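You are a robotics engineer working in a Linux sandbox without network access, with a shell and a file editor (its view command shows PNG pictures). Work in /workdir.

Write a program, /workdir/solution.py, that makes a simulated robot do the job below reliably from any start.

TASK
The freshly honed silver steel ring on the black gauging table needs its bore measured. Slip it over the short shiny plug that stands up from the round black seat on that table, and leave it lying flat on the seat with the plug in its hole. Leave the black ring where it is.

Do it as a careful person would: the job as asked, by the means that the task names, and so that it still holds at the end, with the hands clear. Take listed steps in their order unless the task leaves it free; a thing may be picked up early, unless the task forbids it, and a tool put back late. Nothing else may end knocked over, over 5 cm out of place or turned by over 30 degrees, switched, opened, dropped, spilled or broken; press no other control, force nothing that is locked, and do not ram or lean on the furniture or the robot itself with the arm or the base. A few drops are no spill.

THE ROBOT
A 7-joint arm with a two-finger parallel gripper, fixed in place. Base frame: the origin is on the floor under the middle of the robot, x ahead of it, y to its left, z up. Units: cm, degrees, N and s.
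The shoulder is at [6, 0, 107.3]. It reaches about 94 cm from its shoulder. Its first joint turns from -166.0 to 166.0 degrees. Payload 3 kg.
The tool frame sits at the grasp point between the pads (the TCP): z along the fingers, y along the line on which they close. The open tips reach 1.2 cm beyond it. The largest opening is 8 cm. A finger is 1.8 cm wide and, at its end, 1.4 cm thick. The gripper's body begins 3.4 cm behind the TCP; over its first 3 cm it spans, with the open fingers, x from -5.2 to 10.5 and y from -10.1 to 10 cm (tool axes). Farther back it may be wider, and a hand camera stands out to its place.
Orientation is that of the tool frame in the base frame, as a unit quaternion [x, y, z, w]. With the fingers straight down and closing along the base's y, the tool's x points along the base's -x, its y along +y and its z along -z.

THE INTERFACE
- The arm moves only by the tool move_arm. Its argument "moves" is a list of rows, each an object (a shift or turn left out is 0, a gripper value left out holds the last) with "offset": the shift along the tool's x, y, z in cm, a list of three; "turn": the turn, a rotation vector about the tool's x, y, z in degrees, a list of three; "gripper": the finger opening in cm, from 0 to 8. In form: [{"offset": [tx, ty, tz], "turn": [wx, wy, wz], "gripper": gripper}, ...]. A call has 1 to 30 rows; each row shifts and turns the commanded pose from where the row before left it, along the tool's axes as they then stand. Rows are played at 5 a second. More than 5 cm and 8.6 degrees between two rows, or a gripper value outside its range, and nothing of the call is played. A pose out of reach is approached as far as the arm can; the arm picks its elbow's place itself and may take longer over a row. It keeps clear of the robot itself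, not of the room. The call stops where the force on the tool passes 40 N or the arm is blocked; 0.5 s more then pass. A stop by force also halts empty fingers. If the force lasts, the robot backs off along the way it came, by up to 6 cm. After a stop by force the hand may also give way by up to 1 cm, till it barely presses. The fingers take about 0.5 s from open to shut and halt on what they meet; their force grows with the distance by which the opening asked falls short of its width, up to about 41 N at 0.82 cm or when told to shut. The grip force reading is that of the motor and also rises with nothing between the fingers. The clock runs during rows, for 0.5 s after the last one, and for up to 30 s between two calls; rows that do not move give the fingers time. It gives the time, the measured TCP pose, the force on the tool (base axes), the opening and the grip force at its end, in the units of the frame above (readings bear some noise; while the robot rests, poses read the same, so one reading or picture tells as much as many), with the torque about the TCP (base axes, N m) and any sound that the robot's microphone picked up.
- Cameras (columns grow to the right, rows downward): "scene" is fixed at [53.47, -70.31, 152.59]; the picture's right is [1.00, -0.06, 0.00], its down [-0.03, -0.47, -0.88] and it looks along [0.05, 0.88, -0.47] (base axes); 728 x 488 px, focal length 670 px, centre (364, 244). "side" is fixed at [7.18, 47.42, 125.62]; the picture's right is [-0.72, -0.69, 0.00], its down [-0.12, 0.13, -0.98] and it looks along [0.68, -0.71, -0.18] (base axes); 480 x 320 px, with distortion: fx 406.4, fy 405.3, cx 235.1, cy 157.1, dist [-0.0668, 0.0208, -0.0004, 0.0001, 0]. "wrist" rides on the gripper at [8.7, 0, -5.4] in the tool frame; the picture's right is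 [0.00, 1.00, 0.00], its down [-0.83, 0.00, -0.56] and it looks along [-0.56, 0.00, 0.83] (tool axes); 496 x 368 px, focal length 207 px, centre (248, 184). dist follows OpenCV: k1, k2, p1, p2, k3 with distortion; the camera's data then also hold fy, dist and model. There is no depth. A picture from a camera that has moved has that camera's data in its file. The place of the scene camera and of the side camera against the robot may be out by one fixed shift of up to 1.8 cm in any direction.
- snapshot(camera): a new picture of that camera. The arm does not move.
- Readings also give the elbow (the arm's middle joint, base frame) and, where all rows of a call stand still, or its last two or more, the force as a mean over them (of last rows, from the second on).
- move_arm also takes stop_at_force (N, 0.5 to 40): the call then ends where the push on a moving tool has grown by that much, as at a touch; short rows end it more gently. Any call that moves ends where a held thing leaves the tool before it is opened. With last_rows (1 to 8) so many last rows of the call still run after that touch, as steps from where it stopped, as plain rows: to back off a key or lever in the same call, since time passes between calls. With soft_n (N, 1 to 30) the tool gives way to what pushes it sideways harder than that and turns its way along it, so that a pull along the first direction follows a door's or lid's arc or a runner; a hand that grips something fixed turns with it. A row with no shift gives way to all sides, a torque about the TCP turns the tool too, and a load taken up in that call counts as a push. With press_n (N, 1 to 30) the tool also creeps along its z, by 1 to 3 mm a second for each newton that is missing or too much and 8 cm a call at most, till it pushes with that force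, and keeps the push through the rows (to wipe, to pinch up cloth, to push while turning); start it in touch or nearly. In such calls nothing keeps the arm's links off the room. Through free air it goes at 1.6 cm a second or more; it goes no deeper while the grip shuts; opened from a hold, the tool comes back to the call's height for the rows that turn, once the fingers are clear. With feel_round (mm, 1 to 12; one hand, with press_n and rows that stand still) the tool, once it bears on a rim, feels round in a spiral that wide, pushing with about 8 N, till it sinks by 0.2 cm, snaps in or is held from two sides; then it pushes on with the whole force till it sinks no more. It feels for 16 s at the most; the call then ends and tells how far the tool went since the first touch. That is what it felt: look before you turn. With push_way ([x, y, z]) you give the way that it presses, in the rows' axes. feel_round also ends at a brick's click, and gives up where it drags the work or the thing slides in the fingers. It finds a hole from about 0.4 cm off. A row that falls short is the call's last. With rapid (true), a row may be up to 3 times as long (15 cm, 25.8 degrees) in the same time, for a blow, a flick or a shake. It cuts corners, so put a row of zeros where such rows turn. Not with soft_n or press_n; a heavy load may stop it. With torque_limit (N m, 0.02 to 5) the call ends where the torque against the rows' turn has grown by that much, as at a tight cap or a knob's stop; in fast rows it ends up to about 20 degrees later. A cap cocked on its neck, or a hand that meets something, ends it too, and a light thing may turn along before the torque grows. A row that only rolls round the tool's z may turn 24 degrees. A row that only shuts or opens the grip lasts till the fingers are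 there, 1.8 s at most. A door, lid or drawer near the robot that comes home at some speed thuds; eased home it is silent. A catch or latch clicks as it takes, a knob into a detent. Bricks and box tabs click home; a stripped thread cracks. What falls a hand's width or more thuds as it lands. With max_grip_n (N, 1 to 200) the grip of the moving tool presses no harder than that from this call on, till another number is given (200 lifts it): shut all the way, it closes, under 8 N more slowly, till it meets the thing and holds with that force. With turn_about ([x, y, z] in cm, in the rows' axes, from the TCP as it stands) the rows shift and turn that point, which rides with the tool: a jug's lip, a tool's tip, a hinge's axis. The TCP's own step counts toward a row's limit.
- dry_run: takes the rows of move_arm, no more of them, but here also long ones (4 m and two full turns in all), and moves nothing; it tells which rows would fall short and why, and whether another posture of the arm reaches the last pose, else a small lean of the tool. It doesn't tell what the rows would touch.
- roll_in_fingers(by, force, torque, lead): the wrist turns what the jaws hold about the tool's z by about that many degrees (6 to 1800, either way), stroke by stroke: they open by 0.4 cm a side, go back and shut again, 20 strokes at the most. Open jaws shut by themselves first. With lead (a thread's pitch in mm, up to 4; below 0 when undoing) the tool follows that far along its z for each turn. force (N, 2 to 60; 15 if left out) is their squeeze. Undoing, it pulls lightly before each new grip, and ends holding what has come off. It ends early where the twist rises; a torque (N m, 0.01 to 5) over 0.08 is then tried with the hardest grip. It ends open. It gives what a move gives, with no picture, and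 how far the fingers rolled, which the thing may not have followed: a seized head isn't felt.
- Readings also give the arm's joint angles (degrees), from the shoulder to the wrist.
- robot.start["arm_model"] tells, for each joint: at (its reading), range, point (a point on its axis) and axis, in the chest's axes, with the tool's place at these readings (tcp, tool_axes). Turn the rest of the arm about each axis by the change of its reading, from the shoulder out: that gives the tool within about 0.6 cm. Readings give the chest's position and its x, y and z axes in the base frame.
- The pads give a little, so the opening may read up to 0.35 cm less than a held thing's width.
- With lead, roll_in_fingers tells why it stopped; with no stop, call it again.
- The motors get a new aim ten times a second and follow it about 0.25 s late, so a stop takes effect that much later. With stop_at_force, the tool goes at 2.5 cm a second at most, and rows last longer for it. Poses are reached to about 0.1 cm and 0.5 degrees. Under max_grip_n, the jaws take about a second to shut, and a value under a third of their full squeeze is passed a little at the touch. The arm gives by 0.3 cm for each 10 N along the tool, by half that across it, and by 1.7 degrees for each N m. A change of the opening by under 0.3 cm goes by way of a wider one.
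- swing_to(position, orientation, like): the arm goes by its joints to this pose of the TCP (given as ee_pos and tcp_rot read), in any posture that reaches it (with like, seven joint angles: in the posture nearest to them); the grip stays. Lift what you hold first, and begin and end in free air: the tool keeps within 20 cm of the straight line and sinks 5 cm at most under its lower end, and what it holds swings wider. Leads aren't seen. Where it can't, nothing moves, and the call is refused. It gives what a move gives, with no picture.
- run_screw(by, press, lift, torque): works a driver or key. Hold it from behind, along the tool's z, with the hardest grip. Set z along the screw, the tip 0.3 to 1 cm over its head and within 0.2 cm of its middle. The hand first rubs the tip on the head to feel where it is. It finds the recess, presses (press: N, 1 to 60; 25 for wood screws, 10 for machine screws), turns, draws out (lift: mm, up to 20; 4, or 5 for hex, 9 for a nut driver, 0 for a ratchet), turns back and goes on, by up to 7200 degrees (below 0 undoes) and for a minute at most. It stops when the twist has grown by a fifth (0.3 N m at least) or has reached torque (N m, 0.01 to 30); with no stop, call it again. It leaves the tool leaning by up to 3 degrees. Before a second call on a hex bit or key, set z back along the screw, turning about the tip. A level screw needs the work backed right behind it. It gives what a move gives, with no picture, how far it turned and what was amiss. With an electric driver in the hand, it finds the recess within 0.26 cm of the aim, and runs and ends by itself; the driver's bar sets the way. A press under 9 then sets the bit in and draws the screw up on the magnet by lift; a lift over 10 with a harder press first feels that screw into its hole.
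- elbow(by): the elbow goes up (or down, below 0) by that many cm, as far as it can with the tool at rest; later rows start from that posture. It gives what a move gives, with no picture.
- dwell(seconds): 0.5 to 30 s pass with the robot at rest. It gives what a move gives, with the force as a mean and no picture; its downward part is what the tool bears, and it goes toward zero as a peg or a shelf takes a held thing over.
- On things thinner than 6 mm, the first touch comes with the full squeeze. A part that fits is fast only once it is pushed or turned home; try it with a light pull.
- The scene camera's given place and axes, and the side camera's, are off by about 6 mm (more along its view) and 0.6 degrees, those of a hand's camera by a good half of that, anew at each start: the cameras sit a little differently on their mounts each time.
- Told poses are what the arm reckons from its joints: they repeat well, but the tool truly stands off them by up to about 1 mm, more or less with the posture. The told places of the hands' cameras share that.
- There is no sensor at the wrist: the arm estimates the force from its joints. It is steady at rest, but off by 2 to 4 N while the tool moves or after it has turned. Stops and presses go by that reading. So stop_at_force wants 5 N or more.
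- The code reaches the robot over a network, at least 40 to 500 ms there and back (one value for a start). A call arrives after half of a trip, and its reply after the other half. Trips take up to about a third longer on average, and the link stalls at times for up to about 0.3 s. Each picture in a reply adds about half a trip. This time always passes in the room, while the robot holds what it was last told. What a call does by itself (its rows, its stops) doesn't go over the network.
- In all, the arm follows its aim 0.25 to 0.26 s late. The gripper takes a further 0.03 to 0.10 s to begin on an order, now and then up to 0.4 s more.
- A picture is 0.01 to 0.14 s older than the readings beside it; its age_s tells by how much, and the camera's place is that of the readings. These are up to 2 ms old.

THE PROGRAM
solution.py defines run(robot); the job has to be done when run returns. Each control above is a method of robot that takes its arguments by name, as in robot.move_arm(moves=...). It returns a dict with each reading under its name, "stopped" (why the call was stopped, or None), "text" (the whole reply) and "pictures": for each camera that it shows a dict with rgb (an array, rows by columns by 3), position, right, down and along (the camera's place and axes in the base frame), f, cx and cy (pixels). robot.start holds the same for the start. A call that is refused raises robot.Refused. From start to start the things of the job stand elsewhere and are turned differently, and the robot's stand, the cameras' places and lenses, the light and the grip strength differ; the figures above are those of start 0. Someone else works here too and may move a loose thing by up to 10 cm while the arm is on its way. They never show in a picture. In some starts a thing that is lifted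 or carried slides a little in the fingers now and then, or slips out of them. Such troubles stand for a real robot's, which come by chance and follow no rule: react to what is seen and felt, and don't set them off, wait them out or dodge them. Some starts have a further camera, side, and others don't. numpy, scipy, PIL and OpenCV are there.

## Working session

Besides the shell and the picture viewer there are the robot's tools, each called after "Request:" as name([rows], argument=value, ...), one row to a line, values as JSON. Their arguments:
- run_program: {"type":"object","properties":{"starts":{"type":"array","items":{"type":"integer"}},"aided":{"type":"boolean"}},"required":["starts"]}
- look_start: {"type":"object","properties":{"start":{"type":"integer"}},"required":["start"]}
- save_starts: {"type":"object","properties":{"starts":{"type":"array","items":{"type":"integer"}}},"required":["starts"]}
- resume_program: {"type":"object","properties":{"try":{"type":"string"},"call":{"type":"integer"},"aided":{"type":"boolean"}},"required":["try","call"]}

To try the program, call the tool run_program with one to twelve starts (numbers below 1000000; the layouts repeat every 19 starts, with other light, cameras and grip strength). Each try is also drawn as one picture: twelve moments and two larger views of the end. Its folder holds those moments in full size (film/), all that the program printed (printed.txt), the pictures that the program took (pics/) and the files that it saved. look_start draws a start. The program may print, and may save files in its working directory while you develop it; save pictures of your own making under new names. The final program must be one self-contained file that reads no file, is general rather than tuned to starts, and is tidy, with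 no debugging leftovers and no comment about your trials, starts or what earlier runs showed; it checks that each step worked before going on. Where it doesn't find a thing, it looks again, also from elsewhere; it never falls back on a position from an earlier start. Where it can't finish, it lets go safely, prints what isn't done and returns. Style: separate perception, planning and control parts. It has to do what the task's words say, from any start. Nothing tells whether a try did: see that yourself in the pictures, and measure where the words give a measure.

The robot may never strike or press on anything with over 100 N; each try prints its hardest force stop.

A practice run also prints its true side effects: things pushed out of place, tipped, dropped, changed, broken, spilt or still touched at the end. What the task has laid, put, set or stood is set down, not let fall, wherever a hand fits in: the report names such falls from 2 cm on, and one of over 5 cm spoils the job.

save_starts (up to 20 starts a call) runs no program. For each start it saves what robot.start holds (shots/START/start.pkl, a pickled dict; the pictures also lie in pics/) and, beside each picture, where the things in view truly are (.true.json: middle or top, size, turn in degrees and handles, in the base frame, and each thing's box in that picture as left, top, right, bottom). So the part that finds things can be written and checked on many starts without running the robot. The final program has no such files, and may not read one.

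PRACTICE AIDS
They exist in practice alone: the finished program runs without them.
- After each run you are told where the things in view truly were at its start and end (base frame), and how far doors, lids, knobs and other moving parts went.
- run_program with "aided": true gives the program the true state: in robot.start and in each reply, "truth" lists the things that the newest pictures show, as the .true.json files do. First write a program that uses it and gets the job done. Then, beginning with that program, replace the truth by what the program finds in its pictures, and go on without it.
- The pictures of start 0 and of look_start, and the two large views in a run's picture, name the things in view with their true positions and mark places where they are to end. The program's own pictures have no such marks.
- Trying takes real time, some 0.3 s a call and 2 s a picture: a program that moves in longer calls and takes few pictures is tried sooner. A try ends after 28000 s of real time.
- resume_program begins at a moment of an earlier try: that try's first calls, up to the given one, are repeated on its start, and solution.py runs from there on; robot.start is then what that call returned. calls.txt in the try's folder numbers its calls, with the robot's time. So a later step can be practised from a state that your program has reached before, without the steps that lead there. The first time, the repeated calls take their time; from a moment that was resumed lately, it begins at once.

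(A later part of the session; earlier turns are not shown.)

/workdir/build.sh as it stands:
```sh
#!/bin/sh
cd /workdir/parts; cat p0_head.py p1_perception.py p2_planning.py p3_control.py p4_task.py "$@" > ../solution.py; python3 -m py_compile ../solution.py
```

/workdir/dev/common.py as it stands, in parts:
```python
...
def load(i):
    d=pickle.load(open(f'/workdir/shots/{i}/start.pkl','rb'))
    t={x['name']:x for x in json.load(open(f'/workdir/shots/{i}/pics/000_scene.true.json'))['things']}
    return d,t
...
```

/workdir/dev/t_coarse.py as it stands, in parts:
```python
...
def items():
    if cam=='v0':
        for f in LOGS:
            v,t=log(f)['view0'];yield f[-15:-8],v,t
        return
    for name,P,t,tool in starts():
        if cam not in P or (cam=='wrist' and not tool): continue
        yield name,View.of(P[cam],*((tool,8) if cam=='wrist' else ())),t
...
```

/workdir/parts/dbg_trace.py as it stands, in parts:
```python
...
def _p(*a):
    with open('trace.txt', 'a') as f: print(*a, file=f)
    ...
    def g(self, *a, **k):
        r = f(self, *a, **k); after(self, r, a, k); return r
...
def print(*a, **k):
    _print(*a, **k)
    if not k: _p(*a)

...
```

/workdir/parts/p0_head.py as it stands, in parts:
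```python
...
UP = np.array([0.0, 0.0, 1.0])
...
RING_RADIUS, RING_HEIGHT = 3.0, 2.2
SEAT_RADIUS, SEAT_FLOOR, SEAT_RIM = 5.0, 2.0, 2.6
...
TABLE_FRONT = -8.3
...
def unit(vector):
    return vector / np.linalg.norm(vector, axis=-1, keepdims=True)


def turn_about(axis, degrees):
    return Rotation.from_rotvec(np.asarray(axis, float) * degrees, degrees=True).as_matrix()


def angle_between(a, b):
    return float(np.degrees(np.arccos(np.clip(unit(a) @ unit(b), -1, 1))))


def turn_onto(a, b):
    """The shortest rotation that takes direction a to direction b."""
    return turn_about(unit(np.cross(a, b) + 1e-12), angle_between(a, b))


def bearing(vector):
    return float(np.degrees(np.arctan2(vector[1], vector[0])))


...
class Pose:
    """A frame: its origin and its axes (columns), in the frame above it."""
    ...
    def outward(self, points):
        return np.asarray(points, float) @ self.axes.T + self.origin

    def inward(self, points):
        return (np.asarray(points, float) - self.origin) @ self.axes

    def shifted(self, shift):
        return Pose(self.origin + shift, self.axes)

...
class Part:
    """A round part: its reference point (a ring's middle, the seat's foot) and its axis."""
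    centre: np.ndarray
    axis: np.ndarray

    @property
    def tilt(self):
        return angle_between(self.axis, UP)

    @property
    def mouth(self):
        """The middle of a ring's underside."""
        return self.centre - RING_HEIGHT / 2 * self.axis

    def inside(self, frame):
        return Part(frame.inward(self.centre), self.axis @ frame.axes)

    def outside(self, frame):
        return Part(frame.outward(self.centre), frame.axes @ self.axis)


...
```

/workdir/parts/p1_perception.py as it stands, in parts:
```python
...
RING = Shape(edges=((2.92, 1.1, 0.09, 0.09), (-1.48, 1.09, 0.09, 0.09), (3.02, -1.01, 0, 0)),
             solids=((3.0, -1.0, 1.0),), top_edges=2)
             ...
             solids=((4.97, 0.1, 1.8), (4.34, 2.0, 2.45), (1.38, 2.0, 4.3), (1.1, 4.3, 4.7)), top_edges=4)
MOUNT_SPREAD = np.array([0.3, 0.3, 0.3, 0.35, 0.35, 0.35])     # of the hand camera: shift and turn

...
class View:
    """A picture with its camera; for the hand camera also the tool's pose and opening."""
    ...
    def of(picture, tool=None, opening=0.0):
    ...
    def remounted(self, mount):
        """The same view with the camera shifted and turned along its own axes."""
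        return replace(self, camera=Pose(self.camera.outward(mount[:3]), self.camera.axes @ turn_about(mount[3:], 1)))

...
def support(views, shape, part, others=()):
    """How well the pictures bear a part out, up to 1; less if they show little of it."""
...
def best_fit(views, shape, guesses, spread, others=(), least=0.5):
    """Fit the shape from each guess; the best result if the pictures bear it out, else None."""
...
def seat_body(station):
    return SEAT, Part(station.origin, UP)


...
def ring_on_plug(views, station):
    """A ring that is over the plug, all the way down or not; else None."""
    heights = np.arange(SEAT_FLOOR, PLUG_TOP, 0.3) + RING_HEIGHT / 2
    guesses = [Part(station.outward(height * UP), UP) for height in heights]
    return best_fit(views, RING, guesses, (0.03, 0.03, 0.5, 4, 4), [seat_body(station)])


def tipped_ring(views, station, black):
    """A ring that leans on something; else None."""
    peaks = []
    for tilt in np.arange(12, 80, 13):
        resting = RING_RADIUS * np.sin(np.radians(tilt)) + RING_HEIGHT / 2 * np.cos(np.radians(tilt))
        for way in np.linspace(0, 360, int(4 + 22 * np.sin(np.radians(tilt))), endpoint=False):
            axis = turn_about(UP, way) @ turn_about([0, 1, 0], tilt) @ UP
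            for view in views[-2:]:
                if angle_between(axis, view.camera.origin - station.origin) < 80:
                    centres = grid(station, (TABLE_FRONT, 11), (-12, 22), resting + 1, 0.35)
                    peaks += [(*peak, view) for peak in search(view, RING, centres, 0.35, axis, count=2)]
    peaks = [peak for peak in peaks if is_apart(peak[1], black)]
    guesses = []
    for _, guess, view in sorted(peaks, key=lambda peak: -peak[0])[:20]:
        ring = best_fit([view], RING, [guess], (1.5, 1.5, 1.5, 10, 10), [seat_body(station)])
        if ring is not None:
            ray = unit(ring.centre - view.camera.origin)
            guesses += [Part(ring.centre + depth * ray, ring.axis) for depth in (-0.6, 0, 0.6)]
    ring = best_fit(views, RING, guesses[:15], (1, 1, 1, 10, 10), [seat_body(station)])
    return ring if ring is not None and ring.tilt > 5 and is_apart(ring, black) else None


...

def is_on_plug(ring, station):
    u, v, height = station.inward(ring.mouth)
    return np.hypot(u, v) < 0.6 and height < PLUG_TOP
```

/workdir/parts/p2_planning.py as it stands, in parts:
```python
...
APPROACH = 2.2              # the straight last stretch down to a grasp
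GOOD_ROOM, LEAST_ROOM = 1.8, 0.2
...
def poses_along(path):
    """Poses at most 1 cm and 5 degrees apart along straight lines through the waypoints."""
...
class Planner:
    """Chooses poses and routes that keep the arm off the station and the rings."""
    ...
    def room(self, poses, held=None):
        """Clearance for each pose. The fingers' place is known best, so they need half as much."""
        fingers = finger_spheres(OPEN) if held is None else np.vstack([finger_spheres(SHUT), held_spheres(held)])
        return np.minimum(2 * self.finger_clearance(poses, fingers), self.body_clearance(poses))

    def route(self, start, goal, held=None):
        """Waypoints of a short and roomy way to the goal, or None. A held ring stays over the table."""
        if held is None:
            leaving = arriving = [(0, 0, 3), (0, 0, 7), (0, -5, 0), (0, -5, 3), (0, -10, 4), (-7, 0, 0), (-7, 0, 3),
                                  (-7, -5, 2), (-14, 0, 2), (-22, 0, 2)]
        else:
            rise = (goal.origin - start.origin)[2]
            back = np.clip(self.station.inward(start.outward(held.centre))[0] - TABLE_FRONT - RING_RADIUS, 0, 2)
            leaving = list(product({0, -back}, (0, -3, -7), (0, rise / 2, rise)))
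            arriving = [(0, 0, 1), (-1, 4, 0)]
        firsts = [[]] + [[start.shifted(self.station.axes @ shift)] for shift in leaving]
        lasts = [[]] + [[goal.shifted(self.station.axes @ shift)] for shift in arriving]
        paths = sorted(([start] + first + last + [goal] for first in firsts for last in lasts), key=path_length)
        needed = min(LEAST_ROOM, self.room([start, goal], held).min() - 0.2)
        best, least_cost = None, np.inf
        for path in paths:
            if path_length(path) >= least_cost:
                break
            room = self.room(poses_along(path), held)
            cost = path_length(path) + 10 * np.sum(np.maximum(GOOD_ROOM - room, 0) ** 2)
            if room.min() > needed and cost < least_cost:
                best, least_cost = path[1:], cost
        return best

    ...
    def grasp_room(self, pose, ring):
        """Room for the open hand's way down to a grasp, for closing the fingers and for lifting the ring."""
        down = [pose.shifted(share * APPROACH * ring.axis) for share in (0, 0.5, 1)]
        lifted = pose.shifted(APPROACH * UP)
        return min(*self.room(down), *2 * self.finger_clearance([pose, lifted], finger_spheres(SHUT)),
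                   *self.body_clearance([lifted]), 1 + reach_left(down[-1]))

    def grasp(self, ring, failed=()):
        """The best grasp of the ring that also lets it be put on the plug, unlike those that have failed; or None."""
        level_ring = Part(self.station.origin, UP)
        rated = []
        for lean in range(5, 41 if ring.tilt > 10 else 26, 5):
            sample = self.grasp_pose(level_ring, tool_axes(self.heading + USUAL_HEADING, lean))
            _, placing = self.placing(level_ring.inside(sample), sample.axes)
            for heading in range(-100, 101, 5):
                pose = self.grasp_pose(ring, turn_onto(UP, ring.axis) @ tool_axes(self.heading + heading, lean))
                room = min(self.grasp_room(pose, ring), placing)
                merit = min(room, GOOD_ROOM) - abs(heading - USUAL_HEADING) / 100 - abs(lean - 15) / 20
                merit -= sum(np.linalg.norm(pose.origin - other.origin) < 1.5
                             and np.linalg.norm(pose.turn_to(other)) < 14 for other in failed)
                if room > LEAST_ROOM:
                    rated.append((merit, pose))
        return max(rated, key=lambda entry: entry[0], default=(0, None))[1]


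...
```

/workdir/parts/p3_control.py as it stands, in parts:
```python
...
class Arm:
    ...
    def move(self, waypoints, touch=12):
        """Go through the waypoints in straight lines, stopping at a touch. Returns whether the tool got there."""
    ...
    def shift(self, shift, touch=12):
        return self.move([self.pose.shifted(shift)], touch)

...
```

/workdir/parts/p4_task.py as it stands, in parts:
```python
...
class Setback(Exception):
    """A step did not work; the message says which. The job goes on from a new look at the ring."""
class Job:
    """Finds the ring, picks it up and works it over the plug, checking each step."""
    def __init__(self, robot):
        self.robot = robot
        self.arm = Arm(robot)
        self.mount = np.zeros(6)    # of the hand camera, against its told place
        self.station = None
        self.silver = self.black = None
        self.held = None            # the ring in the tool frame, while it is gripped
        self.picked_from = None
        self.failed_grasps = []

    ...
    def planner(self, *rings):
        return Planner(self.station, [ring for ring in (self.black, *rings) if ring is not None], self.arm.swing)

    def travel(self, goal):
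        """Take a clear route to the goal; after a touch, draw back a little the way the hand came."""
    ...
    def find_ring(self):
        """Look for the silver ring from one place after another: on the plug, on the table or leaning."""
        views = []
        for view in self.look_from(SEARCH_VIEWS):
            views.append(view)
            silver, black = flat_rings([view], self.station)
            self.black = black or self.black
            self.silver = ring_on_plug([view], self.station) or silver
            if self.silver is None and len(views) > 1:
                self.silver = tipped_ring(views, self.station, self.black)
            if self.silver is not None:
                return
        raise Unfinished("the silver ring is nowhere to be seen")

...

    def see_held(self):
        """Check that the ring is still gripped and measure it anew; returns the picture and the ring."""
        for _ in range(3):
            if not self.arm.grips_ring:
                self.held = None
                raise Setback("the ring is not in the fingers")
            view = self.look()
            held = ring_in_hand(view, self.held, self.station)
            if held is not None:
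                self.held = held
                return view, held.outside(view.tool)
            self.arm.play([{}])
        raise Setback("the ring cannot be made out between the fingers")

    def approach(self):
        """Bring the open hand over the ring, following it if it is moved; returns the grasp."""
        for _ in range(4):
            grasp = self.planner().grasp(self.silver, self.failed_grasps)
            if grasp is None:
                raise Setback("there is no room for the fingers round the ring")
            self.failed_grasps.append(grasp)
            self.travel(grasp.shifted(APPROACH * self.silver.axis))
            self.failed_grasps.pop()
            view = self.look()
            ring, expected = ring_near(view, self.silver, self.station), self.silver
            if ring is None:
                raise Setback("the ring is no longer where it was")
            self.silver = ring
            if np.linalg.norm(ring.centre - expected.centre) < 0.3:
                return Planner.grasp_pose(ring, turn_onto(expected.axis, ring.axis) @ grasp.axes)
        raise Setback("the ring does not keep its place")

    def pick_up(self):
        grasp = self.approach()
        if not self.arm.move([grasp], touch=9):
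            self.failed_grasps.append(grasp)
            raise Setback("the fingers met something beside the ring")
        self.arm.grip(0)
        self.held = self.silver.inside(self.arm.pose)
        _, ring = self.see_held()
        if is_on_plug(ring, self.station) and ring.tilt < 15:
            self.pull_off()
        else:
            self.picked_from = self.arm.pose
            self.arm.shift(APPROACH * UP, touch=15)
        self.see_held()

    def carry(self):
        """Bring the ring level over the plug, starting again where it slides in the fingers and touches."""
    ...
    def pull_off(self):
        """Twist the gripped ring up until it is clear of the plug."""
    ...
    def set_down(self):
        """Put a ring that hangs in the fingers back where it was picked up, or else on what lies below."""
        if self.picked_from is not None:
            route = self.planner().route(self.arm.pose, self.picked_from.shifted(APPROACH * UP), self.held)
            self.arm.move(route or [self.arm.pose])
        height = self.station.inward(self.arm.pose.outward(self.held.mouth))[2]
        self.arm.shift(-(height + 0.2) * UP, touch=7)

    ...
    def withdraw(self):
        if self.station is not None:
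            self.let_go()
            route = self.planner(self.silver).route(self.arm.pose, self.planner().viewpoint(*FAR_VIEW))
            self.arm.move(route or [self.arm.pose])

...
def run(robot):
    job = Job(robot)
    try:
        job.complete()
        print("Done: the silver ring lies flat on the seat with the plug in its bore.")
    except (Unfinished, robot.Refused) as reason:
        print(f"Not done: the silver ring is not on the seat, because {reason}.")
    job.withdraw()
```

```bash
cd /workdir/parts; python3 - <<'E'
def sub(f,a,b):
    s=open(f).read();assert s.count(a)==1,(f,a,s.count(a));open(f,'w').write(s.replace(a,b))
sub('p2_planning.py',"""            rise = (goal.origin - start.origin)[2]
            back = np.clip(self.station.inward(start.outward(held.centre))[0] - TABLE_FRONT - RING_RADIUS, 0, 2)
            leaving = list(product({0, -back}, (0, -3, -7), (0, rise / 2, rise)))
            arriving = [(0, 0, 1), (-1, 4, 0)]
""","""            low, high = sorted((start, goal), key=lambda pose: pose.origin[2])
            rise = (high.origin - low.origin)[2]
            back = np.clip(self.station.inward(low.outward(held.centre))[0] - TABLE_FRONT - RING_RADIUS, 0, 2)
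            by_low, by_high = list(product({0, -back}, (0, -3, -7), (0, rise / 2, rise))), [(0, 0, 1), (-1, 4, 0)]
            leaving, arriving = (by_low, by_high) if start is low else (by_high, by_low)
""")
sub('p2_planning.py',"""    def grasp(self, ring, failed=()):""","""    def laying(self, held, near, place):
        \"\"\"Tool pose that lays the held ring flat at a place on the table, turned for room.\"\"\"
        level = turn_onto(near @ held.axis, UP) @ near
        rated = []
        for turn in range(-90, 91, 10):
            axes = turn_about(UP, turn) @ level
            pose = Pose(place.centre - axes @ held.centre, axes)
            rated.append((min(self.grasp_room(pose, place), GOOD_ROOM) - abs(turn) / 100, pose))
        return max(rated, key=lambda entry: entry[0])[1]

    def grasp(self, ring, failed=()):""")
sub('p4_task.py',"""        self.picked_from = None
""","""        self.free_place = None      # where the ring last lay flat on the table
""")
sub('p4_task.py',"""    def see_held(self):
        \"\"\"Check that the ring is still gripped and measure it anew; returns the picture and the ring.\"\"\"
        for _ in range(3):
            if not self.arm.grips_ring:
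                self.held = None
                raise Setback("the ring is not in the fingers")
""","""    def check_grip(self):
        if not self.arm.grips_ring:
            self.held = None
            raise Setback("the ring is not in the fingers")

    def see_held(self):
        \"\"\"Check that the ring is still gripped and measure it anew; returns the picture and the ring.\"\"\"
        for _ in range(3):
            self.check_grip()
""")
sub('p4_task.py',"""        self.held = self.silver.inside(self.arm.pose)
        _, ring = self.see_held()
        if is_on_plug(ring, self.station) and ring.tilt < 15:
            self.pull_off()
        else:
            self.picked_from = self.arm.pose
            self.arm.shift(APPROACH * UP, touch=15)
        self.see_held()
""","""        self.held = self.silver.inside(self.arm.pose)
        self.check_grip()
        if lies_on_table(self.silver, self.station):
            self.free_place = self.silver
        if is_on_plug(self.silver, self.station) and self.silver.tilt < 15:
            self.pull_off()
        else:
            self.arm.shift(APPROACH * UP, touch=15)
        self.see_held()
""")
sub('p4_task.py',"""        \"\"\"Put a ring that hangs in the fingers back where it was picked up, or else on what lies below.\"\"\"
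        if self.picked_from is not None:
            route = self.planner().route(self.arm.pose, self.picked_from.shifted(APPROACH * UP), self.held)
            self.arm.move(route or [self.arm.pose])
""","""        \"\"\"Lay a ring that hangs in the fingers back on the table, or else on what lies below.\"\"\"
        if self.free_place is not None:
            laid = self.planner().laying(self.held, self.arm.pose.axes, self.free_place)
            with suppress(Setback):
                self.travel(laid.shifted(APPROACH * UP))
""")
sub('p1_perception.py',"""def is_on_plug(ring, station):""","""def lies_on_table(ring, station):
    return station.inward(ring.centre)[2] < RING_HEIGHT / 2 + 0.3


def is_on_plug(ring, station):""")
sub('p1_perception.py',"""def tipped_ring(views, station, black):""","""def hooked_ring(views, station):
    \"\"\"A ring that hangs with its bore on the tip of the plug and its edge on the seat; else None.\"\"\"
    guesses = [HOOKED.outside(Pose(station.origin, turn_about(UP, way))) for way in range(0, 360, 15)]
    guesses.sort(key=lambda guess: -support(views, RING, guess, [seat_body(station)]))
    return best_fit(views, RING, guesses[:5], (0.2, 0.2, 0.1, 4, 4), [seat_body(station)])


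def tipped_ring(views, station, black):""")
sub('p1_perception.py',"""MOUNT_SPREAD =""","""HOOKED = Part(np.array([1.1, 0, 4.85]), turn_about([0, 1, 0], 42) @ UP)     # a ring caught on the plug's tip
MOUNT_SPREAD =""")
E
cd ../dev; export OMP_NUM_THREADS=1; cat > t_hook.py <<'E'
from lib import *
from multiprocessing import Pool
def job(f):
    D=pickle.load(open(f,'rb'));st=Pose(D[0][5],D[0][6]);o=f[-25:]
    D=[d for d in D if d[3]>7.5][:5]
    V=[View.of(d[0],Pose(d[1],d[2]),d[3]).remounted(d[4]) for d in D]
    t=[d[7] for d in D if d[7]]
    o+=f' truth {st.inward(t[0][0]["centre"]) if t else None}\n'
    for k,v in enumerate(V):
        r=hooked_ring([v],st);q=ring_on_plug([v],st)
        o+=f'     {k} {r and (st.inward(r.centre),round(r.tilt),round(support([v],RING,r,[seat_body(st)]),2))} onplug {q and (st.inward(q.centre),round(q.tilt))}\n'
    return o
with Pool(2) as p: print(''.join(p.map(job,sorted(glob.glob('/workdir/runs/01[89]*/views.pkl')))))
E
python3 t_hook.py
```

```text
runs/018_start0/views.pkl truth [0.18 1.18 4.79]
     0 (array([-0.2,  1.2,  5. ]), 43, np.float64(0.72)) onplug None
     1 (array([-0.23,  1.04,  5.01]), 43, np.float64(0.55)) onplug None
     2 (array([-0.04,  1.11,  4.99]), 44, np.float64(0.7)) onplug None
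     3 None onplug (array([0.  , 0.01, 3.11]), 1)
runs/018_start1/views.pkl truth [0.44 0.9  4.78]
     0 (array([0.57, 0.95, 4.85]), 43, np.float64(0.66)) onplug None
     1 None onplug None
     2 (array([0.54, 0.99, 4.86]), 42, np.float64(0.69)) onplug None
     3 (array([0.53, 0.94, 4.86]), 42, np.float64(0.68)) onplug None
     4 None onplug None
uns/018_start12/views.pkl truth [ 17.87 -61.76 -94.49]
     0 None onplug None
     1 None onplug None
     2 None onplug None
     3 None onplug None
     4 None onplug None
uns/018_start14/views.pkl truth [-0.67 -7.82  2.12]
     0 None onplug None
     1 None onplug None
     2 None onplug None
     3 None onplug None
     4 None onplug None
runs/018_start2/views.pkl truth [ 0.01 -0.31  5.17]
     0 None onplug (array([ 0.02, -0.07,  5.22]), 7)
     1 None onplug (array([ 0.05, -0.11,  5.23]), 7)
     2 None onplug (array([-0.  , -0.  ,  3.06]), 0)
runs/018_start3/views.pkl truth [0.23 1.23 4.86]
     0 (array([0.08, 1.09, 4.86]), 42, np.float64(0.71)) onplug None
     1 None onplug None
     2 (array([0.11, 1.07, 4.87]), 43, np.float64(0.71)) onplug None
     3 (array([0.14, 1.14, 4.85]), 43, np.float64(0.69)) onplug None
     4 None onplug None
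runs/018_start7/views.pkl truth [0.33 0.96 4.69]
     0 None onplug None
     1 (array([0.42, 0.99, 4.89]), 42, np.float64(0.73)) onplug None
     2 (array([0.4 , 1.  , 4.87]), 41, np.float64(0.69)) onplug None
     3 (array([0.43, 0.96, 4.92]), 42, np.float64(0.69)) onplug None
     4 None onplug None
runs/018_start9/views.pkl truth [0.23 1.11 4.87]
     0 (array([0.21, 1.08, 4.88]), 42, np.float64(0.71)) onplug None
     1 None onplug None
     2 (array([0.22, 1.08, 4.89]), 42, np.float64(0.73)) onplug None
     3 (array([0.06, 1.15, 4.87]), 42, np.float64(0.7)) onplug None
     4 (array([0.34, 1.02, 4.91]), 42, np.float64(0.73)) onplug None
runs/019_start0/views.pkl truth [-2.53  7.08  2.31]
     0 None onplug None
     1 None onplug None
     2 None onplug None
     3 None onplug (array([-0.  ,  0.  ,  3.08]), 1)
runs/019_start1/views.pkl truth [0.43 0.9  4.89]
     0 (array([0.44, 0.97, 4.86]), 42, np.float64(0.67)) onplug None
     1 None onplug None
     2 (array([0.47, 0.99, 4.86]), 42, np.float64(0.69)) onplug None
     3 (array([0.55, 0.97, 4.85]), 42, np.float64(0.71)) onplug None
     4 (array([0.45, 0.93, 4.89]), 41, np.float64(0.66)) onplug None
uns/019_start14/views.pkl truth [-0.08 -1.2   4.88]
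     0 None onplug None
     1 (array([ 0.09, -1.15,  4.83]), 44, np.float64(0.72)) onplug None
     2 None onplug None
     3 None onplug None
     4 (array([ 0.  , -1.14,  4.86]), 44, np.float64(0.62)) onplug None
runs/019_start3/views.pkl truth [-0.27 -0.93  4.81]
     0 (array([-0.44, -1.09,  4.87]), 43, np.float64(0.77)) onplug None
     1 (array([-0.34, -1.07,  4.83]), 43, np.float64(0.82)) onplug None
     2 (array([-0.38, -1.06,  4.83]), 43, np.float64(0.65)) onplug None
     3 (array([-0.46, -1.05,  4.89]), 43, np.float64(0.77)) onplug None
     4 (array([-0.4 , -1.11,  4.8 ]), 44, np.float64(0.82)) onplug None
runs/019_start7/views.pkl truth [-0.08 -0.19  5.04]
     0 None onplug (array([ 0.07, -0.15,  5.23]), 10)
     1 None onplug (array([ 0.09, -0.2 ,  5.18]), 10)
     2 None onplug (array([ 0.  , -0.  ,  3.08]), 0)
runs/019_start9/views.pkl truth [0.42 1.04 4.9 ]
     0 (array([0.44, 0.96, 4.88]), 42, np.float64(0.66)) onplug None
     1 None onplug None
     2 (array([0.49, 1.01, 4.9 ]), 42, np.float64(0.69)) onplug None
     3 None onplug None
     4 (array([0.4, 1. , 4.9]), 42, np.float64(0.64)) onplug None
```

```bash
cd /workdir/parts; python3 - <<'E'
def sub(f,a,b):
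    s=open(f).read();assert s.count(a)==1,(f,a,s.count(a));open(f,'w').write(s.replace(a,b))
sub('p4_task.py',"self.silver = ring_on_plug([view], self.station) or silver","self.silver = ring_on_plug([view], self.station) or silver or hooked_ring([view], self.station)")
sub('p4_task.py',"""            if ring is None:
                raise Setback("the ring is no longer where it was")
""","""            if ring is None and expected.leans:     # it may be edge-on from here; the grip will tell
                return grasp
            if ring is None:
                raise Setback("the ring is no longer where it was")
""")
sub('p4_task.py',"and self.silver.tilt < 15:","and not self.silver.leans:")
sub('p2_planning.py',"41 if ring.tilt > 10 else 26","41 if ring.leans else 26")
sub('p0_head.py',"""    @property
    def mouth(self):""","""    @property
    def leans(self):
        return self.tilt > 15

    @property
    def mouth(self):""")
E
cd ../dev; export OMP_NUM_THREADS=1; cat > t_lay.py <<'E'
from lib import *
for s,(o,a,c,x) in pickle.load(open('/tmp/tips.pkl','rb')).items():
    st=Pose(o,a);out=f'{s}'
    for home in ([-1.66,12.97,1.1],[-4.6,6.4,1.1],[-3.35,9.33,1.1]):
        home=Part(st.outward(home),UP);P=Planner(st,[Part(home.centre+a@[.22,11.25,0],UP)])
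        r=Part(c,x);g=P.grasp(r);h=r.inside(g);up=g.shifted(APPROACH*UP);L=P.laying(h,g.axes,home)
        w=P.route(up,L.shifted(APPROACH*UP),h)
        out+=f' | room {P.grasp_room(L,home):.1f} route '+('NONE' if w is None else f'{P.room(poses_along([up,*w]),h).min():.1f}')
    print(out)
for way in range(0,360,30):
    out=f'{way}'
    for s,(o,a,c,x) in pickle.load(open('/tmp/tips.pkl','rb')).items():
        st=Pose(o,a);P=Planner(st);r=HOOKED.outside(Pose(o,a@turn_about(UP,way)));g=P.grasp(r)
        out+=' | '+('None' if g is None else f'{angle_between(g.axes[:,2],-r.axis):.0f} {P.grasp_room(g,r):.1f}')
    print(out)
E
python3 t_lay.py; cd ..; ./build.sh dbg_trace.py dbg_drop.py
```

```text
0 | room 0.6 route 0.4 | room 1.3 route -0.2 | room 0.5 route 0.4
3 | room 1.1 route 0.3 | room 1.7 route -0.1 | room 1.1 route 0.3
7 | room 1.5 route 0.4 | room 1.8 route -0.1 | room 1.1 route 1.4
14 | room 1.5 route NONE | room 1.8 route NONE | room 1.1 route NONE
2 | room -0.9 route -0.9 | room 2.1 route -0.2 | room 0.5 route 1.4
0 | None | None | None | None | None
30 | None | None | None | None | None
60 | 40 0.7 | None | 40 0.7 | 30 0.3 | 40 0.3
90 | 30 0.3 | 30 0.3 | 30 0.3 | 30 0.3 | 30 0.3
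120 | 10 0.4 | 15 1.1 | 5 0.9 | 5 0.9 | 5 0.9
150 | 10 1.2 | 15 0.9 | 5 1.6 | 5 1.6 | 5 1.6
180 | 10 1.4 | 15 0.8 | 5 2.1 | 5 2.1 | 5 2.1
210 | 10 1.1 | 15 0.9 | 5 1.6 | 5 1.6 | 5 1.6
240 | 15 1.1 | 30 1.2 | 15 1.1 | 15 1.1 | 15 1.1
270 | 30 0.4 | 40 0.3 | 20 0.3 | 15 1.4 | 25 0.3
300 | None | None | 40 0.7 | 30 0.3 | None
330 | None | None | None | 40 1.0 | None
```

Request:
run_program(starts=[0,1,3,7,9,14], aided=true)

```text
start 0: the program ran to its end; ended at 131 s after 54 calls; force stops 0; side effects: none; picture: runs/020_start0/film.png
truly, at the start (base frame, cm): honed ring middle [79.7, 12.8, 96.6], turned -87.0 degrees; air gauge nest top [86.1, 1.4, 97.5], turned 0.0 degrees
truly, at the end (base frame, cm): honed ring middle [86.1, 1.4, 98.6], turned -57.0 degrees; air gauge nest top [86.1, 1.4, 97.5], turned 0.0 degrees; gauge button middle [91.0, -12.8, 99.9], slid to -0.0 (shut 0.0, open 0.4); zero button middle [94.0, -20.2, 99.9], slid to -0.0 (shut 0.0, open 0.4); gauge air valve middle [75.2, -3.0, 76.6], turned to 0.0 degrees (shut 0.0, open 90.0); master ring middle [82.8, 22.5, 96.6], turned 0.0 degrees
truly, parts that move: gauge button slides from 0 (shut) to 4 (open) mm: -0 at the start, -0 to -0 on the way, -0 at the end; zero button slides from 0 (shut) to 4 (open) mm: -0 at the start, -0 to -0 on the way, -0 at the end; gauge air valve turns from 0 (shut) to 90 (open) degrees: 0 at the start, 0 to 0 on the way, 0 at the end
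Setback: the ring is not in the fingers.
Done: the silver ring lies flat on the seat with the plug in its bore.

start 1: the program ran to its end; ended at 188 s after 73 calls; force stops 1, the hardest at 40 N; side effects: none; picture: runs/020_start1/film.png
truly, at the start (base frame, cm): honed ring middle [74.5, 5.7, 96.6], turned 0.0 degrees; air gauge nest top [81.1, 1.4, 97.5], turned 0.0 degrees
truly, at the end (base frame, cm): honed ring middle [81.1, 1.4, 98.6], turned -51.0 degrees; air gauge nest top [81.1, 1.4, 97.5], turned 0.0 degrees; gauge button middle [86.0, -12.8, 99.9], slid to -0.0 (shut 0.0, open 0.4); master ring middle [70.5, 16.2, 96.6], turned 0.0 degrees; zero button middle [89.0, -20.2, 99.9], slid to -0.0 (shut 0.0, open 0.4); gauge air valve middle [70.2, -3.0, 76.6], turned to 0.0 degrees (shut 0.0, open 90.0)
truly, parts that move: gauge button slides from 0 (shut) to 4 (open) mm: -0 at the start, -0 to -0 on the way, -0 at the end; zero button slides from 0 (shut) to 4 (open) mm: -0 at the start, -0 to -0 on the way, -0 at the end; gauge air valve turns from 0 (shut) to 90 (open) degrees: 0 at the start, 0 to 0 on the way, 0 at the end
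Setback: the ring is not in the fingers.
Setback: the ring cannot be made out between the fingers.
Done: the silver ring lies flat on the seat with the plug in its bore.

start 3: the program ran to its end; ended at 167 s after 71 calls; force stops 0; side effects: none; picture: runs/020_start3/film.png
truly, at the start (base frame, cm): honed ring middle [57.8, -54.6, 96.6], turned -45.0 degrees; air gauge nest top [58.4, -63.5, 97.5], turned -45.0 degrees; master ring middle [62.4, -44.3, 96.6], turned -45.0 degrees
truly, at the end (base frame, cm): honed ring middle [58.4, -63.5, 98.6], turned 109.0 degrees; air gauge nest top [58.4, -63.5, 97.5], turned -45.0 degrees; gauge button middle [51.8, -77.0, 99.9], slid to -0.0 (shut 0.0, open 0.4); zero button middle [48.6, -84.3, 99.9], slid to -0.0 (shut 0.0, open 0.4); master ring middle [62.4, -44.3, 96.6], turned -45.0 degrees; gauge air valve middle [47.5, -58.8, 76.6], turned to 0.0 degrees (shut 0.0, open 90.0)
truly, parts that move: gauge button slides from 0 (shut) to 4 (open) mm: -0 at the start, -0 to -0 on the way, -0 at the end; zero button slides from 0 (shut) to 4 (open) mm: -0 at the start, -0 to -0 on the way, -0 at the end; gauge air valve turns from 0 (shut) to 90 (open) degrees: 0 at the start, 0 to 0 on the way, 0 at the end
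Setback: the ring is not in the fingers.
Setback: the ring cannot be made out between the fingers.
Done: the silver ring lies flat on the seat with the plug in its bore.

start 7: the program ran to its end; ended at 174 s after 74 calls; force stops 0; side effects: none; picture: runs/020_start7/film.png
truly, at the start (base frame, cm): honed ring middle [50.5, 54.9, 96.6], turned 45.0 degrees; air gauge nest top [59.9, 54.8, 97.5], turned 45.0 degrees
truly, at the end (base frame, cm): honed ring middle [59.9, 54.8, 98.6], turned 62.0 degrees; air gauge nest top [59.9, 54.8, 97.5], turned 45.0 degrees; gauge button middle [73.4, 48.2, 99.9], slid to -0.0 (shut 0.0, open 0.4); zero button middle [80.8, 45.1, 99.9], slid to -0.0 (shut 0.0, open 0.4); master ring middle [40.2, 59.5, 96.6], turned 45.0 degrees; gauge air valve middle [55.3, 44.0, 76.6], turned to 0.0 degrees (shut 0.0, open 90.0)
truly, parts that move: gauge button slides from 0 (shut) to 4 (open) mm: -0 at the start, -0 to -0 on the way, -0 at the end; zero button slides from 0 (shut) to 4 (open) mm: -0 at the start, -0 to -0 on the way, -0 at the end; gauge air valve turns from 0 (shut) to 90 (open) degrees: 0 at the start, 0 to 0 on the way, 0 at the end
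Setback: the ring is not in the fingers.
Setback: the ring cannot be made out between the fingers.
Done: the silver ring lies flat on the seat with the plug in its bore.

start 9: the program ran to its end; ended at 121 s after 53 calls; force stops 0; side effects: none; picture: runs/020_start9/film.png
truly, at the start (base frame, cm): honed ring middle [74.5, 8.8, 96.6], turned 0.0 degrees; air gauge nest top [81.1, 1.4, 97.5], turned 0.0 degrees; master ring middle [70.5, 19.3, 96.6], turned 0.0 degrees; gauge button middle [86.0, -12.8, 99.9], slid to -0.0 (shut 0.0, open 0.4)
truly, at the end (base frame, cm): honed ring middle [81.1, 1.4, 98.6], turned 9.0 degrees; air gauge nest top [81.1, 1.4, 97.5], turned 0.0 degrees; gauge button middle [86.0, -12.8, 99.9], slid to -0.0 (shut 0.0, open 0.4); zero button middle [89.0, -20.2, 99.9], slid to -0.0 (shut 0.0, open 0.4); master ring middle [70.5, 19.3, 96.6], turned 0.0 degrees; gauge air valve middle [70.2, -3.0, 76.6], turned to 0.0 degrees (shut 0.0, open 90.0)
truly, parts that move: gauge button slides from 0 (shut) to 4 (open) mm: -0 at the start, -0 to -0 on the way, -0 at the end; zero button slides from 0 (shut) to 4 (open) mm: -0 at the start, -0 to -0 on the way, -0 at the end; gauge air valve turns from 0 (shut) to 90 (open) degrees: 0 at the start, 0 to 0 on the way, 0 at the end
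Setback: the ring is not in the fingers.
Done: the silver ring lies flat on the seat with the plug in its bore.

start 14: the program ran to its end; ended at 193 s after 68 calls; force stops 0; side effects: none; picture: runs/020_start14/film.png
truly, at the start (base frame, cm): honed ring middle [69.5, 10.2, 96.6], turned 0.0 degrees; air gauge nest top [76.1, 1.4, 97.5], turned 0.0 degrees
truly, at the end (base frame, cm): honed ring middle [76.1, 1.4, 98.6], turned 9.0 degrees; air gauge nest top [76.1, 1.4, 97.5], turned 0.0 degrees; gauge button middle [81.0, -12.8, 99.9], slid to -0.0 (shut 0.0, open 0.4); zero button middle [84.0, -20.2, 99.9], slid to -0.0 (shut 0.0, open 0.4); master ring middle [65.5, 20.7, 96.6], turned 0.0 degrees; gauge air valve middle [65.2, -3.0, 76.6], turned to 0.0 degrees (shut 0.0, open 90.0)
truly, parts that move: gauge button slides from 0 (shut) to 4 (open) mm: -0 at the start, -0 to -0 on the way, -0 at the end; gauge air valve turns from 0 (shut) to 90 (open) degrees: 0 at the start, 0 to 0 on the way, 0 at the end; zero button slides from 0 (shut) to 4 (open) mm: -0 at the start, -0 to -0 on the way, -0 at the end
Setback: the ring is not in the fingers.
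Setback: the ring could not be brought over the plug.
Done: the silver ring lies flat on the seat with the plug in its bore.
```

```bash
cd /workdir; cat runs/020_start1/trace.txt | cut -c1-170; echo; cat runs/020_start14/trace.txt | cut -c1-170 | head -40
```

```text
survey 41.5 [ 0.15  0.2   0.03 -0.27 -0.21  0.05] [81.24  1.49 95.51] 21.8 silver [-4.57  6.43  1.1 ] tilt 0.0 black [-4.34 17.7   1.09] tilt 0.0
grasp [-4.58  6.43  1.1 ] tilt 0.0 heading -25 lean 15 room [1.84] swing 0 50.1
  held 56.0 mouth [-4.5   6.52  2.13] tilt 0.2 in tool [0.17 0.05 1.12] Fz -4.0
DROP at [-0.13  0.71  6.  ]
   play 65.9 [] stopped in row 1: the force on the tool passed its limit at 40 N (the readings are from af F [-1.8, -0.9, 2.7] open 0.0
   play 67.4 ['stop_at_force'] stopped in row 2: the force on the tool changed by as much as was asked; the commanded pos F [-1.3, 1.3, 1.6] open 0.0
Trying: the hand was stopped on its way
Trying: the ring is not in the fingers
      truth [0.4  0.83 4.79] {'size': [6.0, 6.0, 2.2], 'yaw': 1.0, 'tilt': 41, 'foot_top_z': [97.1, 103.6]}
find 73.1 silver [0.45 0.94 4.9 ] tilt 41.1 black [-4.34 17.78  1.03] tilt 0.0
Setback: the ring is not in the fingers.
      truth [0.4  0.83 4.79] {'size': [6.0, 6.0, 2.2], 'yaw': 1.0, 'tilt': 41, 'foot_top_z': [97.1, 103.6]}
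grasp [0.57 0.89 4.91] tilt 41.2 heading 33 lean 21 room [1.09] swing -3 81.4
      truth [0.49 0.79 7.09] {'size': [6.0, 6.0, 2.2], 'yaw': 0.0, 'tilt': 40, 'foot_top_z': [99.4, 105.8]}
      truth [0.49 0.79 7.09] {'size': [6.0, 6.0, 2.2], 'yaw': 0.0, 'tilt': 40, 'foot_top_z': [99.4, 105.8]}
      truth [0.49 0.79 7.09] {'size': [6.0, 6.0, 2.2], 'yaw': 0.0, 'tilt': 40, 'foot_top_z': [99.4, 105.8]}
Trying: the ring cannot be made out between the fingers
   play 101.1 ['stop_at_force'] stopped in row 1: the force on the tool changed by as much as was asked; the commanded pos F [0.2, -1.7, -2.9] open 5.98
      truth [-4.35  6.71  2.09] {'size': [6.0, 6.0, 2.2], 'yaw': -51.0, 'tilt': 20, 'foot_top_z': [95.3, 99.9]}
      truth [-4.35  6.71  2.09] {'size': [6.0, 6.0, 2.2], 'yaw': -51.0, 'tilt': 20, 'foot_top_z': [95.3, 99.9]}
find 114.0 silver [-4.22  6.72  2.05] tilt 20.0 black [-4.36 17.73  1.1 ] tilt 0.0
Setback: the ring cannot be made out between the fingers.
      truth [-4.35  6.71  2.09] {'size': [6.0, 6.0, 2.2], 'yaw': -51.0, 'tilt': 20, 'foot_top_z': [95.3, 99.9]}
grasp [-4.22  6.73  2.07] tilt 20.0 heading -15 lean 33 room [1.71] swing 3 132.1
      truth [-4.32  6.81  4.19] {'size': [6.0, 6.0, 2.2], 'yaw': -52.0, 'tilt': 20, 'foot_top_z': [97.4, 102.0]}
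  held 138.1 mouth [-4.01  6.49  3.21] tilt 19.7 in tool [0.14 0.05 1.06] Fz -3.8
      truth [-0.16 -0.03  7.09] {'size': [6.0, 6.0, 2.2], 'yaw': -51.0, 'tilt': 0, 'foot_top_z': [101.5, 103.7]}
  held 144.4 mouth [-0.   -0.    6.01] tilt 0.2 in tool [0.16 0.06 1.06] Fz -4.5
      truth [-0.15 -0.02  6.57] {'size': [6.0, 6.0, 2.2], 'yaw': -51.0, 'tilt': 0, 'foot_top_z': [100.9, 103.2]}
  held 146.7 mouth [0.03 0.04 5.47] tilt 0.3 in tool [0.16 0.09 1.07] Fz -3.9
      truth [-0.16 -0.06  5.97] {'size': [6.0, 6.0, 2.2], 'yaw': -51.0, 'tilt': 0, 'foot_top_z': [100.4, 102.6]}
  held 148.8 mouth [-0.05 -0.04  4.91] tilt 0.3 in tool [0.14 0.03 1.07] Fz -3.1
      truth [-0.15 -0.04  5.58] {'size': [6.0, 6.0, 2.2], 'yaw': -51.0, 'tilt': 0, 'foot_top_z': [100.0, 102.2]}
  held 151.0 mouth [-0.01 -0.04  4.49] tilt 0.3 in tool [0.18 0.04 1.09] Fz -3.7
      truth [-0.06 -0.07  5.38] {'size': [6.0, 6.0, 2.2], 'yaw': -51.0, 'tilt': 1, 'foot_top_z': [99.8, 102.0]}
  held 153.0 mouth [ 0.02 -0.04  4.29] tilt 0.2 in tool [0.18 0.03 1.09] Fz -2.9
      truth [-0.06 -0.07  5.28] {'size': [6.0, 6.0, 2.2], 'yaw': -51.0, 'tilt': 0, 'foot_top_z': [99.7, 102.0]}
  held 155.1 mouth [ 0.03 -0.02  4.23] tilt 0.3 in tool [0.17 0.06 1.09] Fz -2.7
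      truth [-0.15 -0.04  5.08] {'size': [6.0, 6.0, 2.2], 'yaw': -51.0, 'tilt': 0, 'foot_top_z': [99.4, 101.7]}
  held 157.1 mouth [ 0.01 -0.05  3.98] tilt 0.2 in tool [0.17 0.03 1.05] Fz -4.1
      truth [-0.15 -0.04  4.98] {'size': [6.0, 6.0, 2.2], 'yaw': -51.0, 'tilt': 0, 'foot_top_z': [99.4, 101.6]}
  held 159.1 mouth [-0.02 -0.01  3.86] tilt 0.2 in tool [0.19 0.06 1.06] Fz -3.0
   play 165.6 ['turn_about', 'press_n', 'push_way']  F [2.1, -2.0, 1.1] open 5.98
      truth [-0.15 -0.04  3.08] {'size': [6.0, 6.0, 2.2], 'yaw': -51.0, 'tilt': 0, 'foot_top_z': [97.5, 99.7]}
  held 165.6 mouth [ 0.04 -0.02  1.99] tilt 0.1 in tool [0.15 0.07 1.04] Fz 1.1
      truth [-0.15 -0.04  3.08] {'size': [6.0, 6.0, 2.2], 'yaw': -51.0, 'tilt': 0, 'foot_top_z': [97.5, 99.7]}
find 175.7 silver [-0.01 -0.02  3.09] tilt 0.3 black [-4.33 17.74  1.04] tilt 0.0
Done: the silver ring lies flat on the seat with the plug in its bore.
straight [([1.6, 21.4, -0.3, 90.5, 0.9, 63.1, -6.6], None), ([1.4, 21.3, 0.2, 90.1, 0.6, 63.6, -5.5], None), ([3.2, 21.4, -1.9, 90.1, 1.4, 63.5, -5.9], None), ([4.4, 21.5

survey 45.7 [ 0.41  0.02 -0.   -0.12  0.24  0.25] [76.24  1.53 95.48] 21.7 silver [-2.99 10.57  1.23] tilt 0.0 black [-2.68 21.99  1.1 ] tilt 0.0
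grasp [-2.85 10.65  1.09] tilt 0.0 heading 10 lean 15 room [1.] swing 2 57.0
  held 62.2 mouth [-2.84 10.69  2.17] tilt 0.3 in tool [0.06 0.05 1.1 ] Fz -5.0
DROP at [-0.11 -0.43  5.33]
   play 74.0 ['stop_at_force'] stopped in row 2: the force on the tool changed by as much as was asked; the commanded pos F [-1.6, 0.5, 4.1] open 0.0
Trying: the hand was stopped on its way
Trying: the ring is not in the fingers
      truth [ 0.14 -1.16  4.82] {'size': [6.0, 6.0, 2.2], 'yaw': 6.0, 'tilt': 43, 'foot_top_z': [96.7, 104.0]}
      truth [ 0.14 -1.16  4.82] {'size': [6.0, 6.0, 2.2], 'yaw': 6.0, 'tilt': 43, 'foot_top_z': [96.7, 104.0]}
find 85.0 silver [ 0.37 -1.08  4.85] tilt 42.8 black [-2.62 22.    1.1 ] tilt 0.0
Setback: the ring is not in the fingers.
      truth [ 0.14 -1.16  4.82] {'size': [6.0, 6.0, 2.2], 'yaw': 6.0, 'tilt': 43, 'foot_top_z': [96.7, 104.0]}
grasp [ 0.33 -1.05  4.8 ] tilt 42.9 heading -61 lean 19 room [1.17] swing 9 97.3
      truth [ 0.27 -1.11  7.02] {'size': [6.0, 6.0, 2.2], 'yaw': 6.0, 'tilt': 41, 'foot_top_z': [98.9, 106.2]}
  held 102.5 mouth [ 0.22 -0.27  6.19] tilt 41.7 in tool [0.3  0.14 1.14] Fz -2.7
Trying: there is no clear way for the hand
      truth [ 0.31 -1.01  7.02] {'size': [6.0, 6.0, 2.2], 'yaw': 6.0, 'tilt': 41, 'foot_top_z': [98.9, 106.1]}
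  held 102.5 mouth [ 0.22 -0.27  6.17] tilt 41.7 in tool [0.29 0.14 1.15] Fz -2.7
Trying: there is no clear way for the hand
      truth [ 0.31 -1.01  7.02] {'size': [6.0, 6.0, 2.2], 'yaw': 6.0, 'tilt': 41, 'foot_top_z': [98.9, 106.1]}
  held 102.5 mouth [ 0.22 -0.27  6.17] tilt 41.7 in tool [0.29 0.14 1.15] Fz -2.7
Trying: there is no clear way for the hand
      truth [ 0.31 -1.01  7.02] {'size': [6.0, 6.0, 2.2], 'yaw': 6.0, 'tilt': 41, 'foot_top_z': [98.9, 106.1]}
  held 102.5 mouth [ 0.23 -0.27  6.17] tilt 41.6 in tool [0.29 0.14 1.15] Fz -2.7
Trying: the ring could not be brought over the plug
Trying: there is no clear way for the hand
   play 108.8 ['stop_at_force'] stopped in row 2: the force on the tool changed by as much as was asked; the commanded pos F [-3.1, -1.4, -3.0] open 5.96
      truth [ 0.27 -1.11  4.82] {'size': [6.0, 6.0, 2.2], 'yaw': 6.0, 'tilt': 43, 'foot_top_z': [96.7, 104.0]}
      truth [ 0.27 -1.11  4.82] {'size': [6.0, 6.0, 2.2], 'yaw': 6.0, 'tilt': 43, 'foot_top_z': [96.7, 104.0]}
find 127.8 silver [ 0.39 -1.07  4.83] tilt 42.8 black [-2.64 21.98  1.1 ] tilt 0.0
Setback: the ring could not be brought over the plug.
      truth [ 0.27 -1.11  4.82] {'size': [6.0, 6.0, 2.2], 'yaw': 6.0, 'tilt': 43, 'foot_top_z': [96.7, 104.0]}
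grasp [ 0.36 -1.02  4.81] tilt 42.9 heading -56 lean 20 room [0.68] swing 8 144.1
   play 149.6 ['stop_at_force'] stopped in row 2: the force on the tool changed by as much as was asked; the commanded pos F [0.7, 0.2, -3.2] open 5.99
      truth [ 0.31 -1.01  6.72] {'size': [6.0, 6.0, 2.2], 'yaw': 6.0, 'tilt': 42, 'foot_top_z': [98.6, 105.9]}
  held 149.6 mouth [ 0.17 -0.23  5.94] tilt 41.8 in tool [0.31 0.12 1.16] Fz -3.2
      truth [-0.08 -0.1   7.12] {'size': [6.0, 6.0, 2.2], 'yaw': 8.0, 'tilt': 1, 'foot_top_z': [101.5, 103.8]}
  held 158.4 mouth [ 0.05 -0.07  6.02] tilt 0.4 in tool [0.18 0.16 1.13] Fz -5.3
      truth [-0.18 -0.06  6.61] {'size': [6.0, 6.0, 2.2], 'yaw': 8.0, 'tilt': 0, 'foot_top_z': [101.0, 103.2]}
  held 160.2 mouth [-0.02 -0.03  5.48] tilt 0.1 in tool [0.2  0.15 1.12] Fz -2.5
```

```bash
cd /workdir/parts; python3 - <<'E'
def sub(f,a,b):
    s=open(f).read();assert s.count(a)==1,(f,a,s.count(a));open(f,'w').write(s.replace(a,b))
sub('p2_planning.py','''        """Tool pose that lays the held ring flat at a place on the table, turned for room."""
        level = turn_onto(near @ held.axis, UP) @ near
''','''        """Tool pose that lays the held ring flat at a place on the table, off the seat and turned for room."""
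        outwards = (place.centre - self.station.origin) * [1, 1, 0]
        missing = SEAT_RADIUS + RING_RADIUS + 0.8 - np.linalg.norm(outwards)
        place = Part(place.centre + max(missing, 0) * unit(outwards), UP)
        level = turn_onto(near @ held.axis, UP) @ near
''')
sub('p4_task.py','''    job.withdraw()''','''    with suppress(robot.Refused):
        job.withdraw()''')
E
cat > dbg_moved.py <<'E'


_survey0 = Job.survey
def _survey(self):
    _survey0(self)
    rng = np.random.default_rng(int(abs(sum(self.robot.start['ee_pos'])) * 100))
    true = self.station.inward(self.silver.centre)
    for _ in range(1000):
        r, a = rng.choice([0.8, 2, 4, 7, 10]), rng.uniform(0, 6.28)
        p = true + [r * np.cos(a), r * np.sin(a), 0]
        ring = Part(self.station.outward(p), UP)
        if p[0] > -6 and np.hypot(*p[:2]) > 8 and np.linalg.norm(ring.centre - self.black.centre) > 6 and self.planner().grasp(ring) is not None:
            break
    self.silver = ring
    _p('BELIEF', p, 'true', true)
Job.survey = _survey
E
cat > dbg_blind.py <<'E'


_find0 = find_station
def find_station(view):
    r = _find0(view) if view.tool is not None else None
    _p('overview', view.tool is not None, r and (r.origin, bearing(r.axes[:, 0])))
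    return r
E
cd ..; ./build.sh dbg_trace.py dbg_moved.py dbg_blind.py
```

```text
(no output)
```

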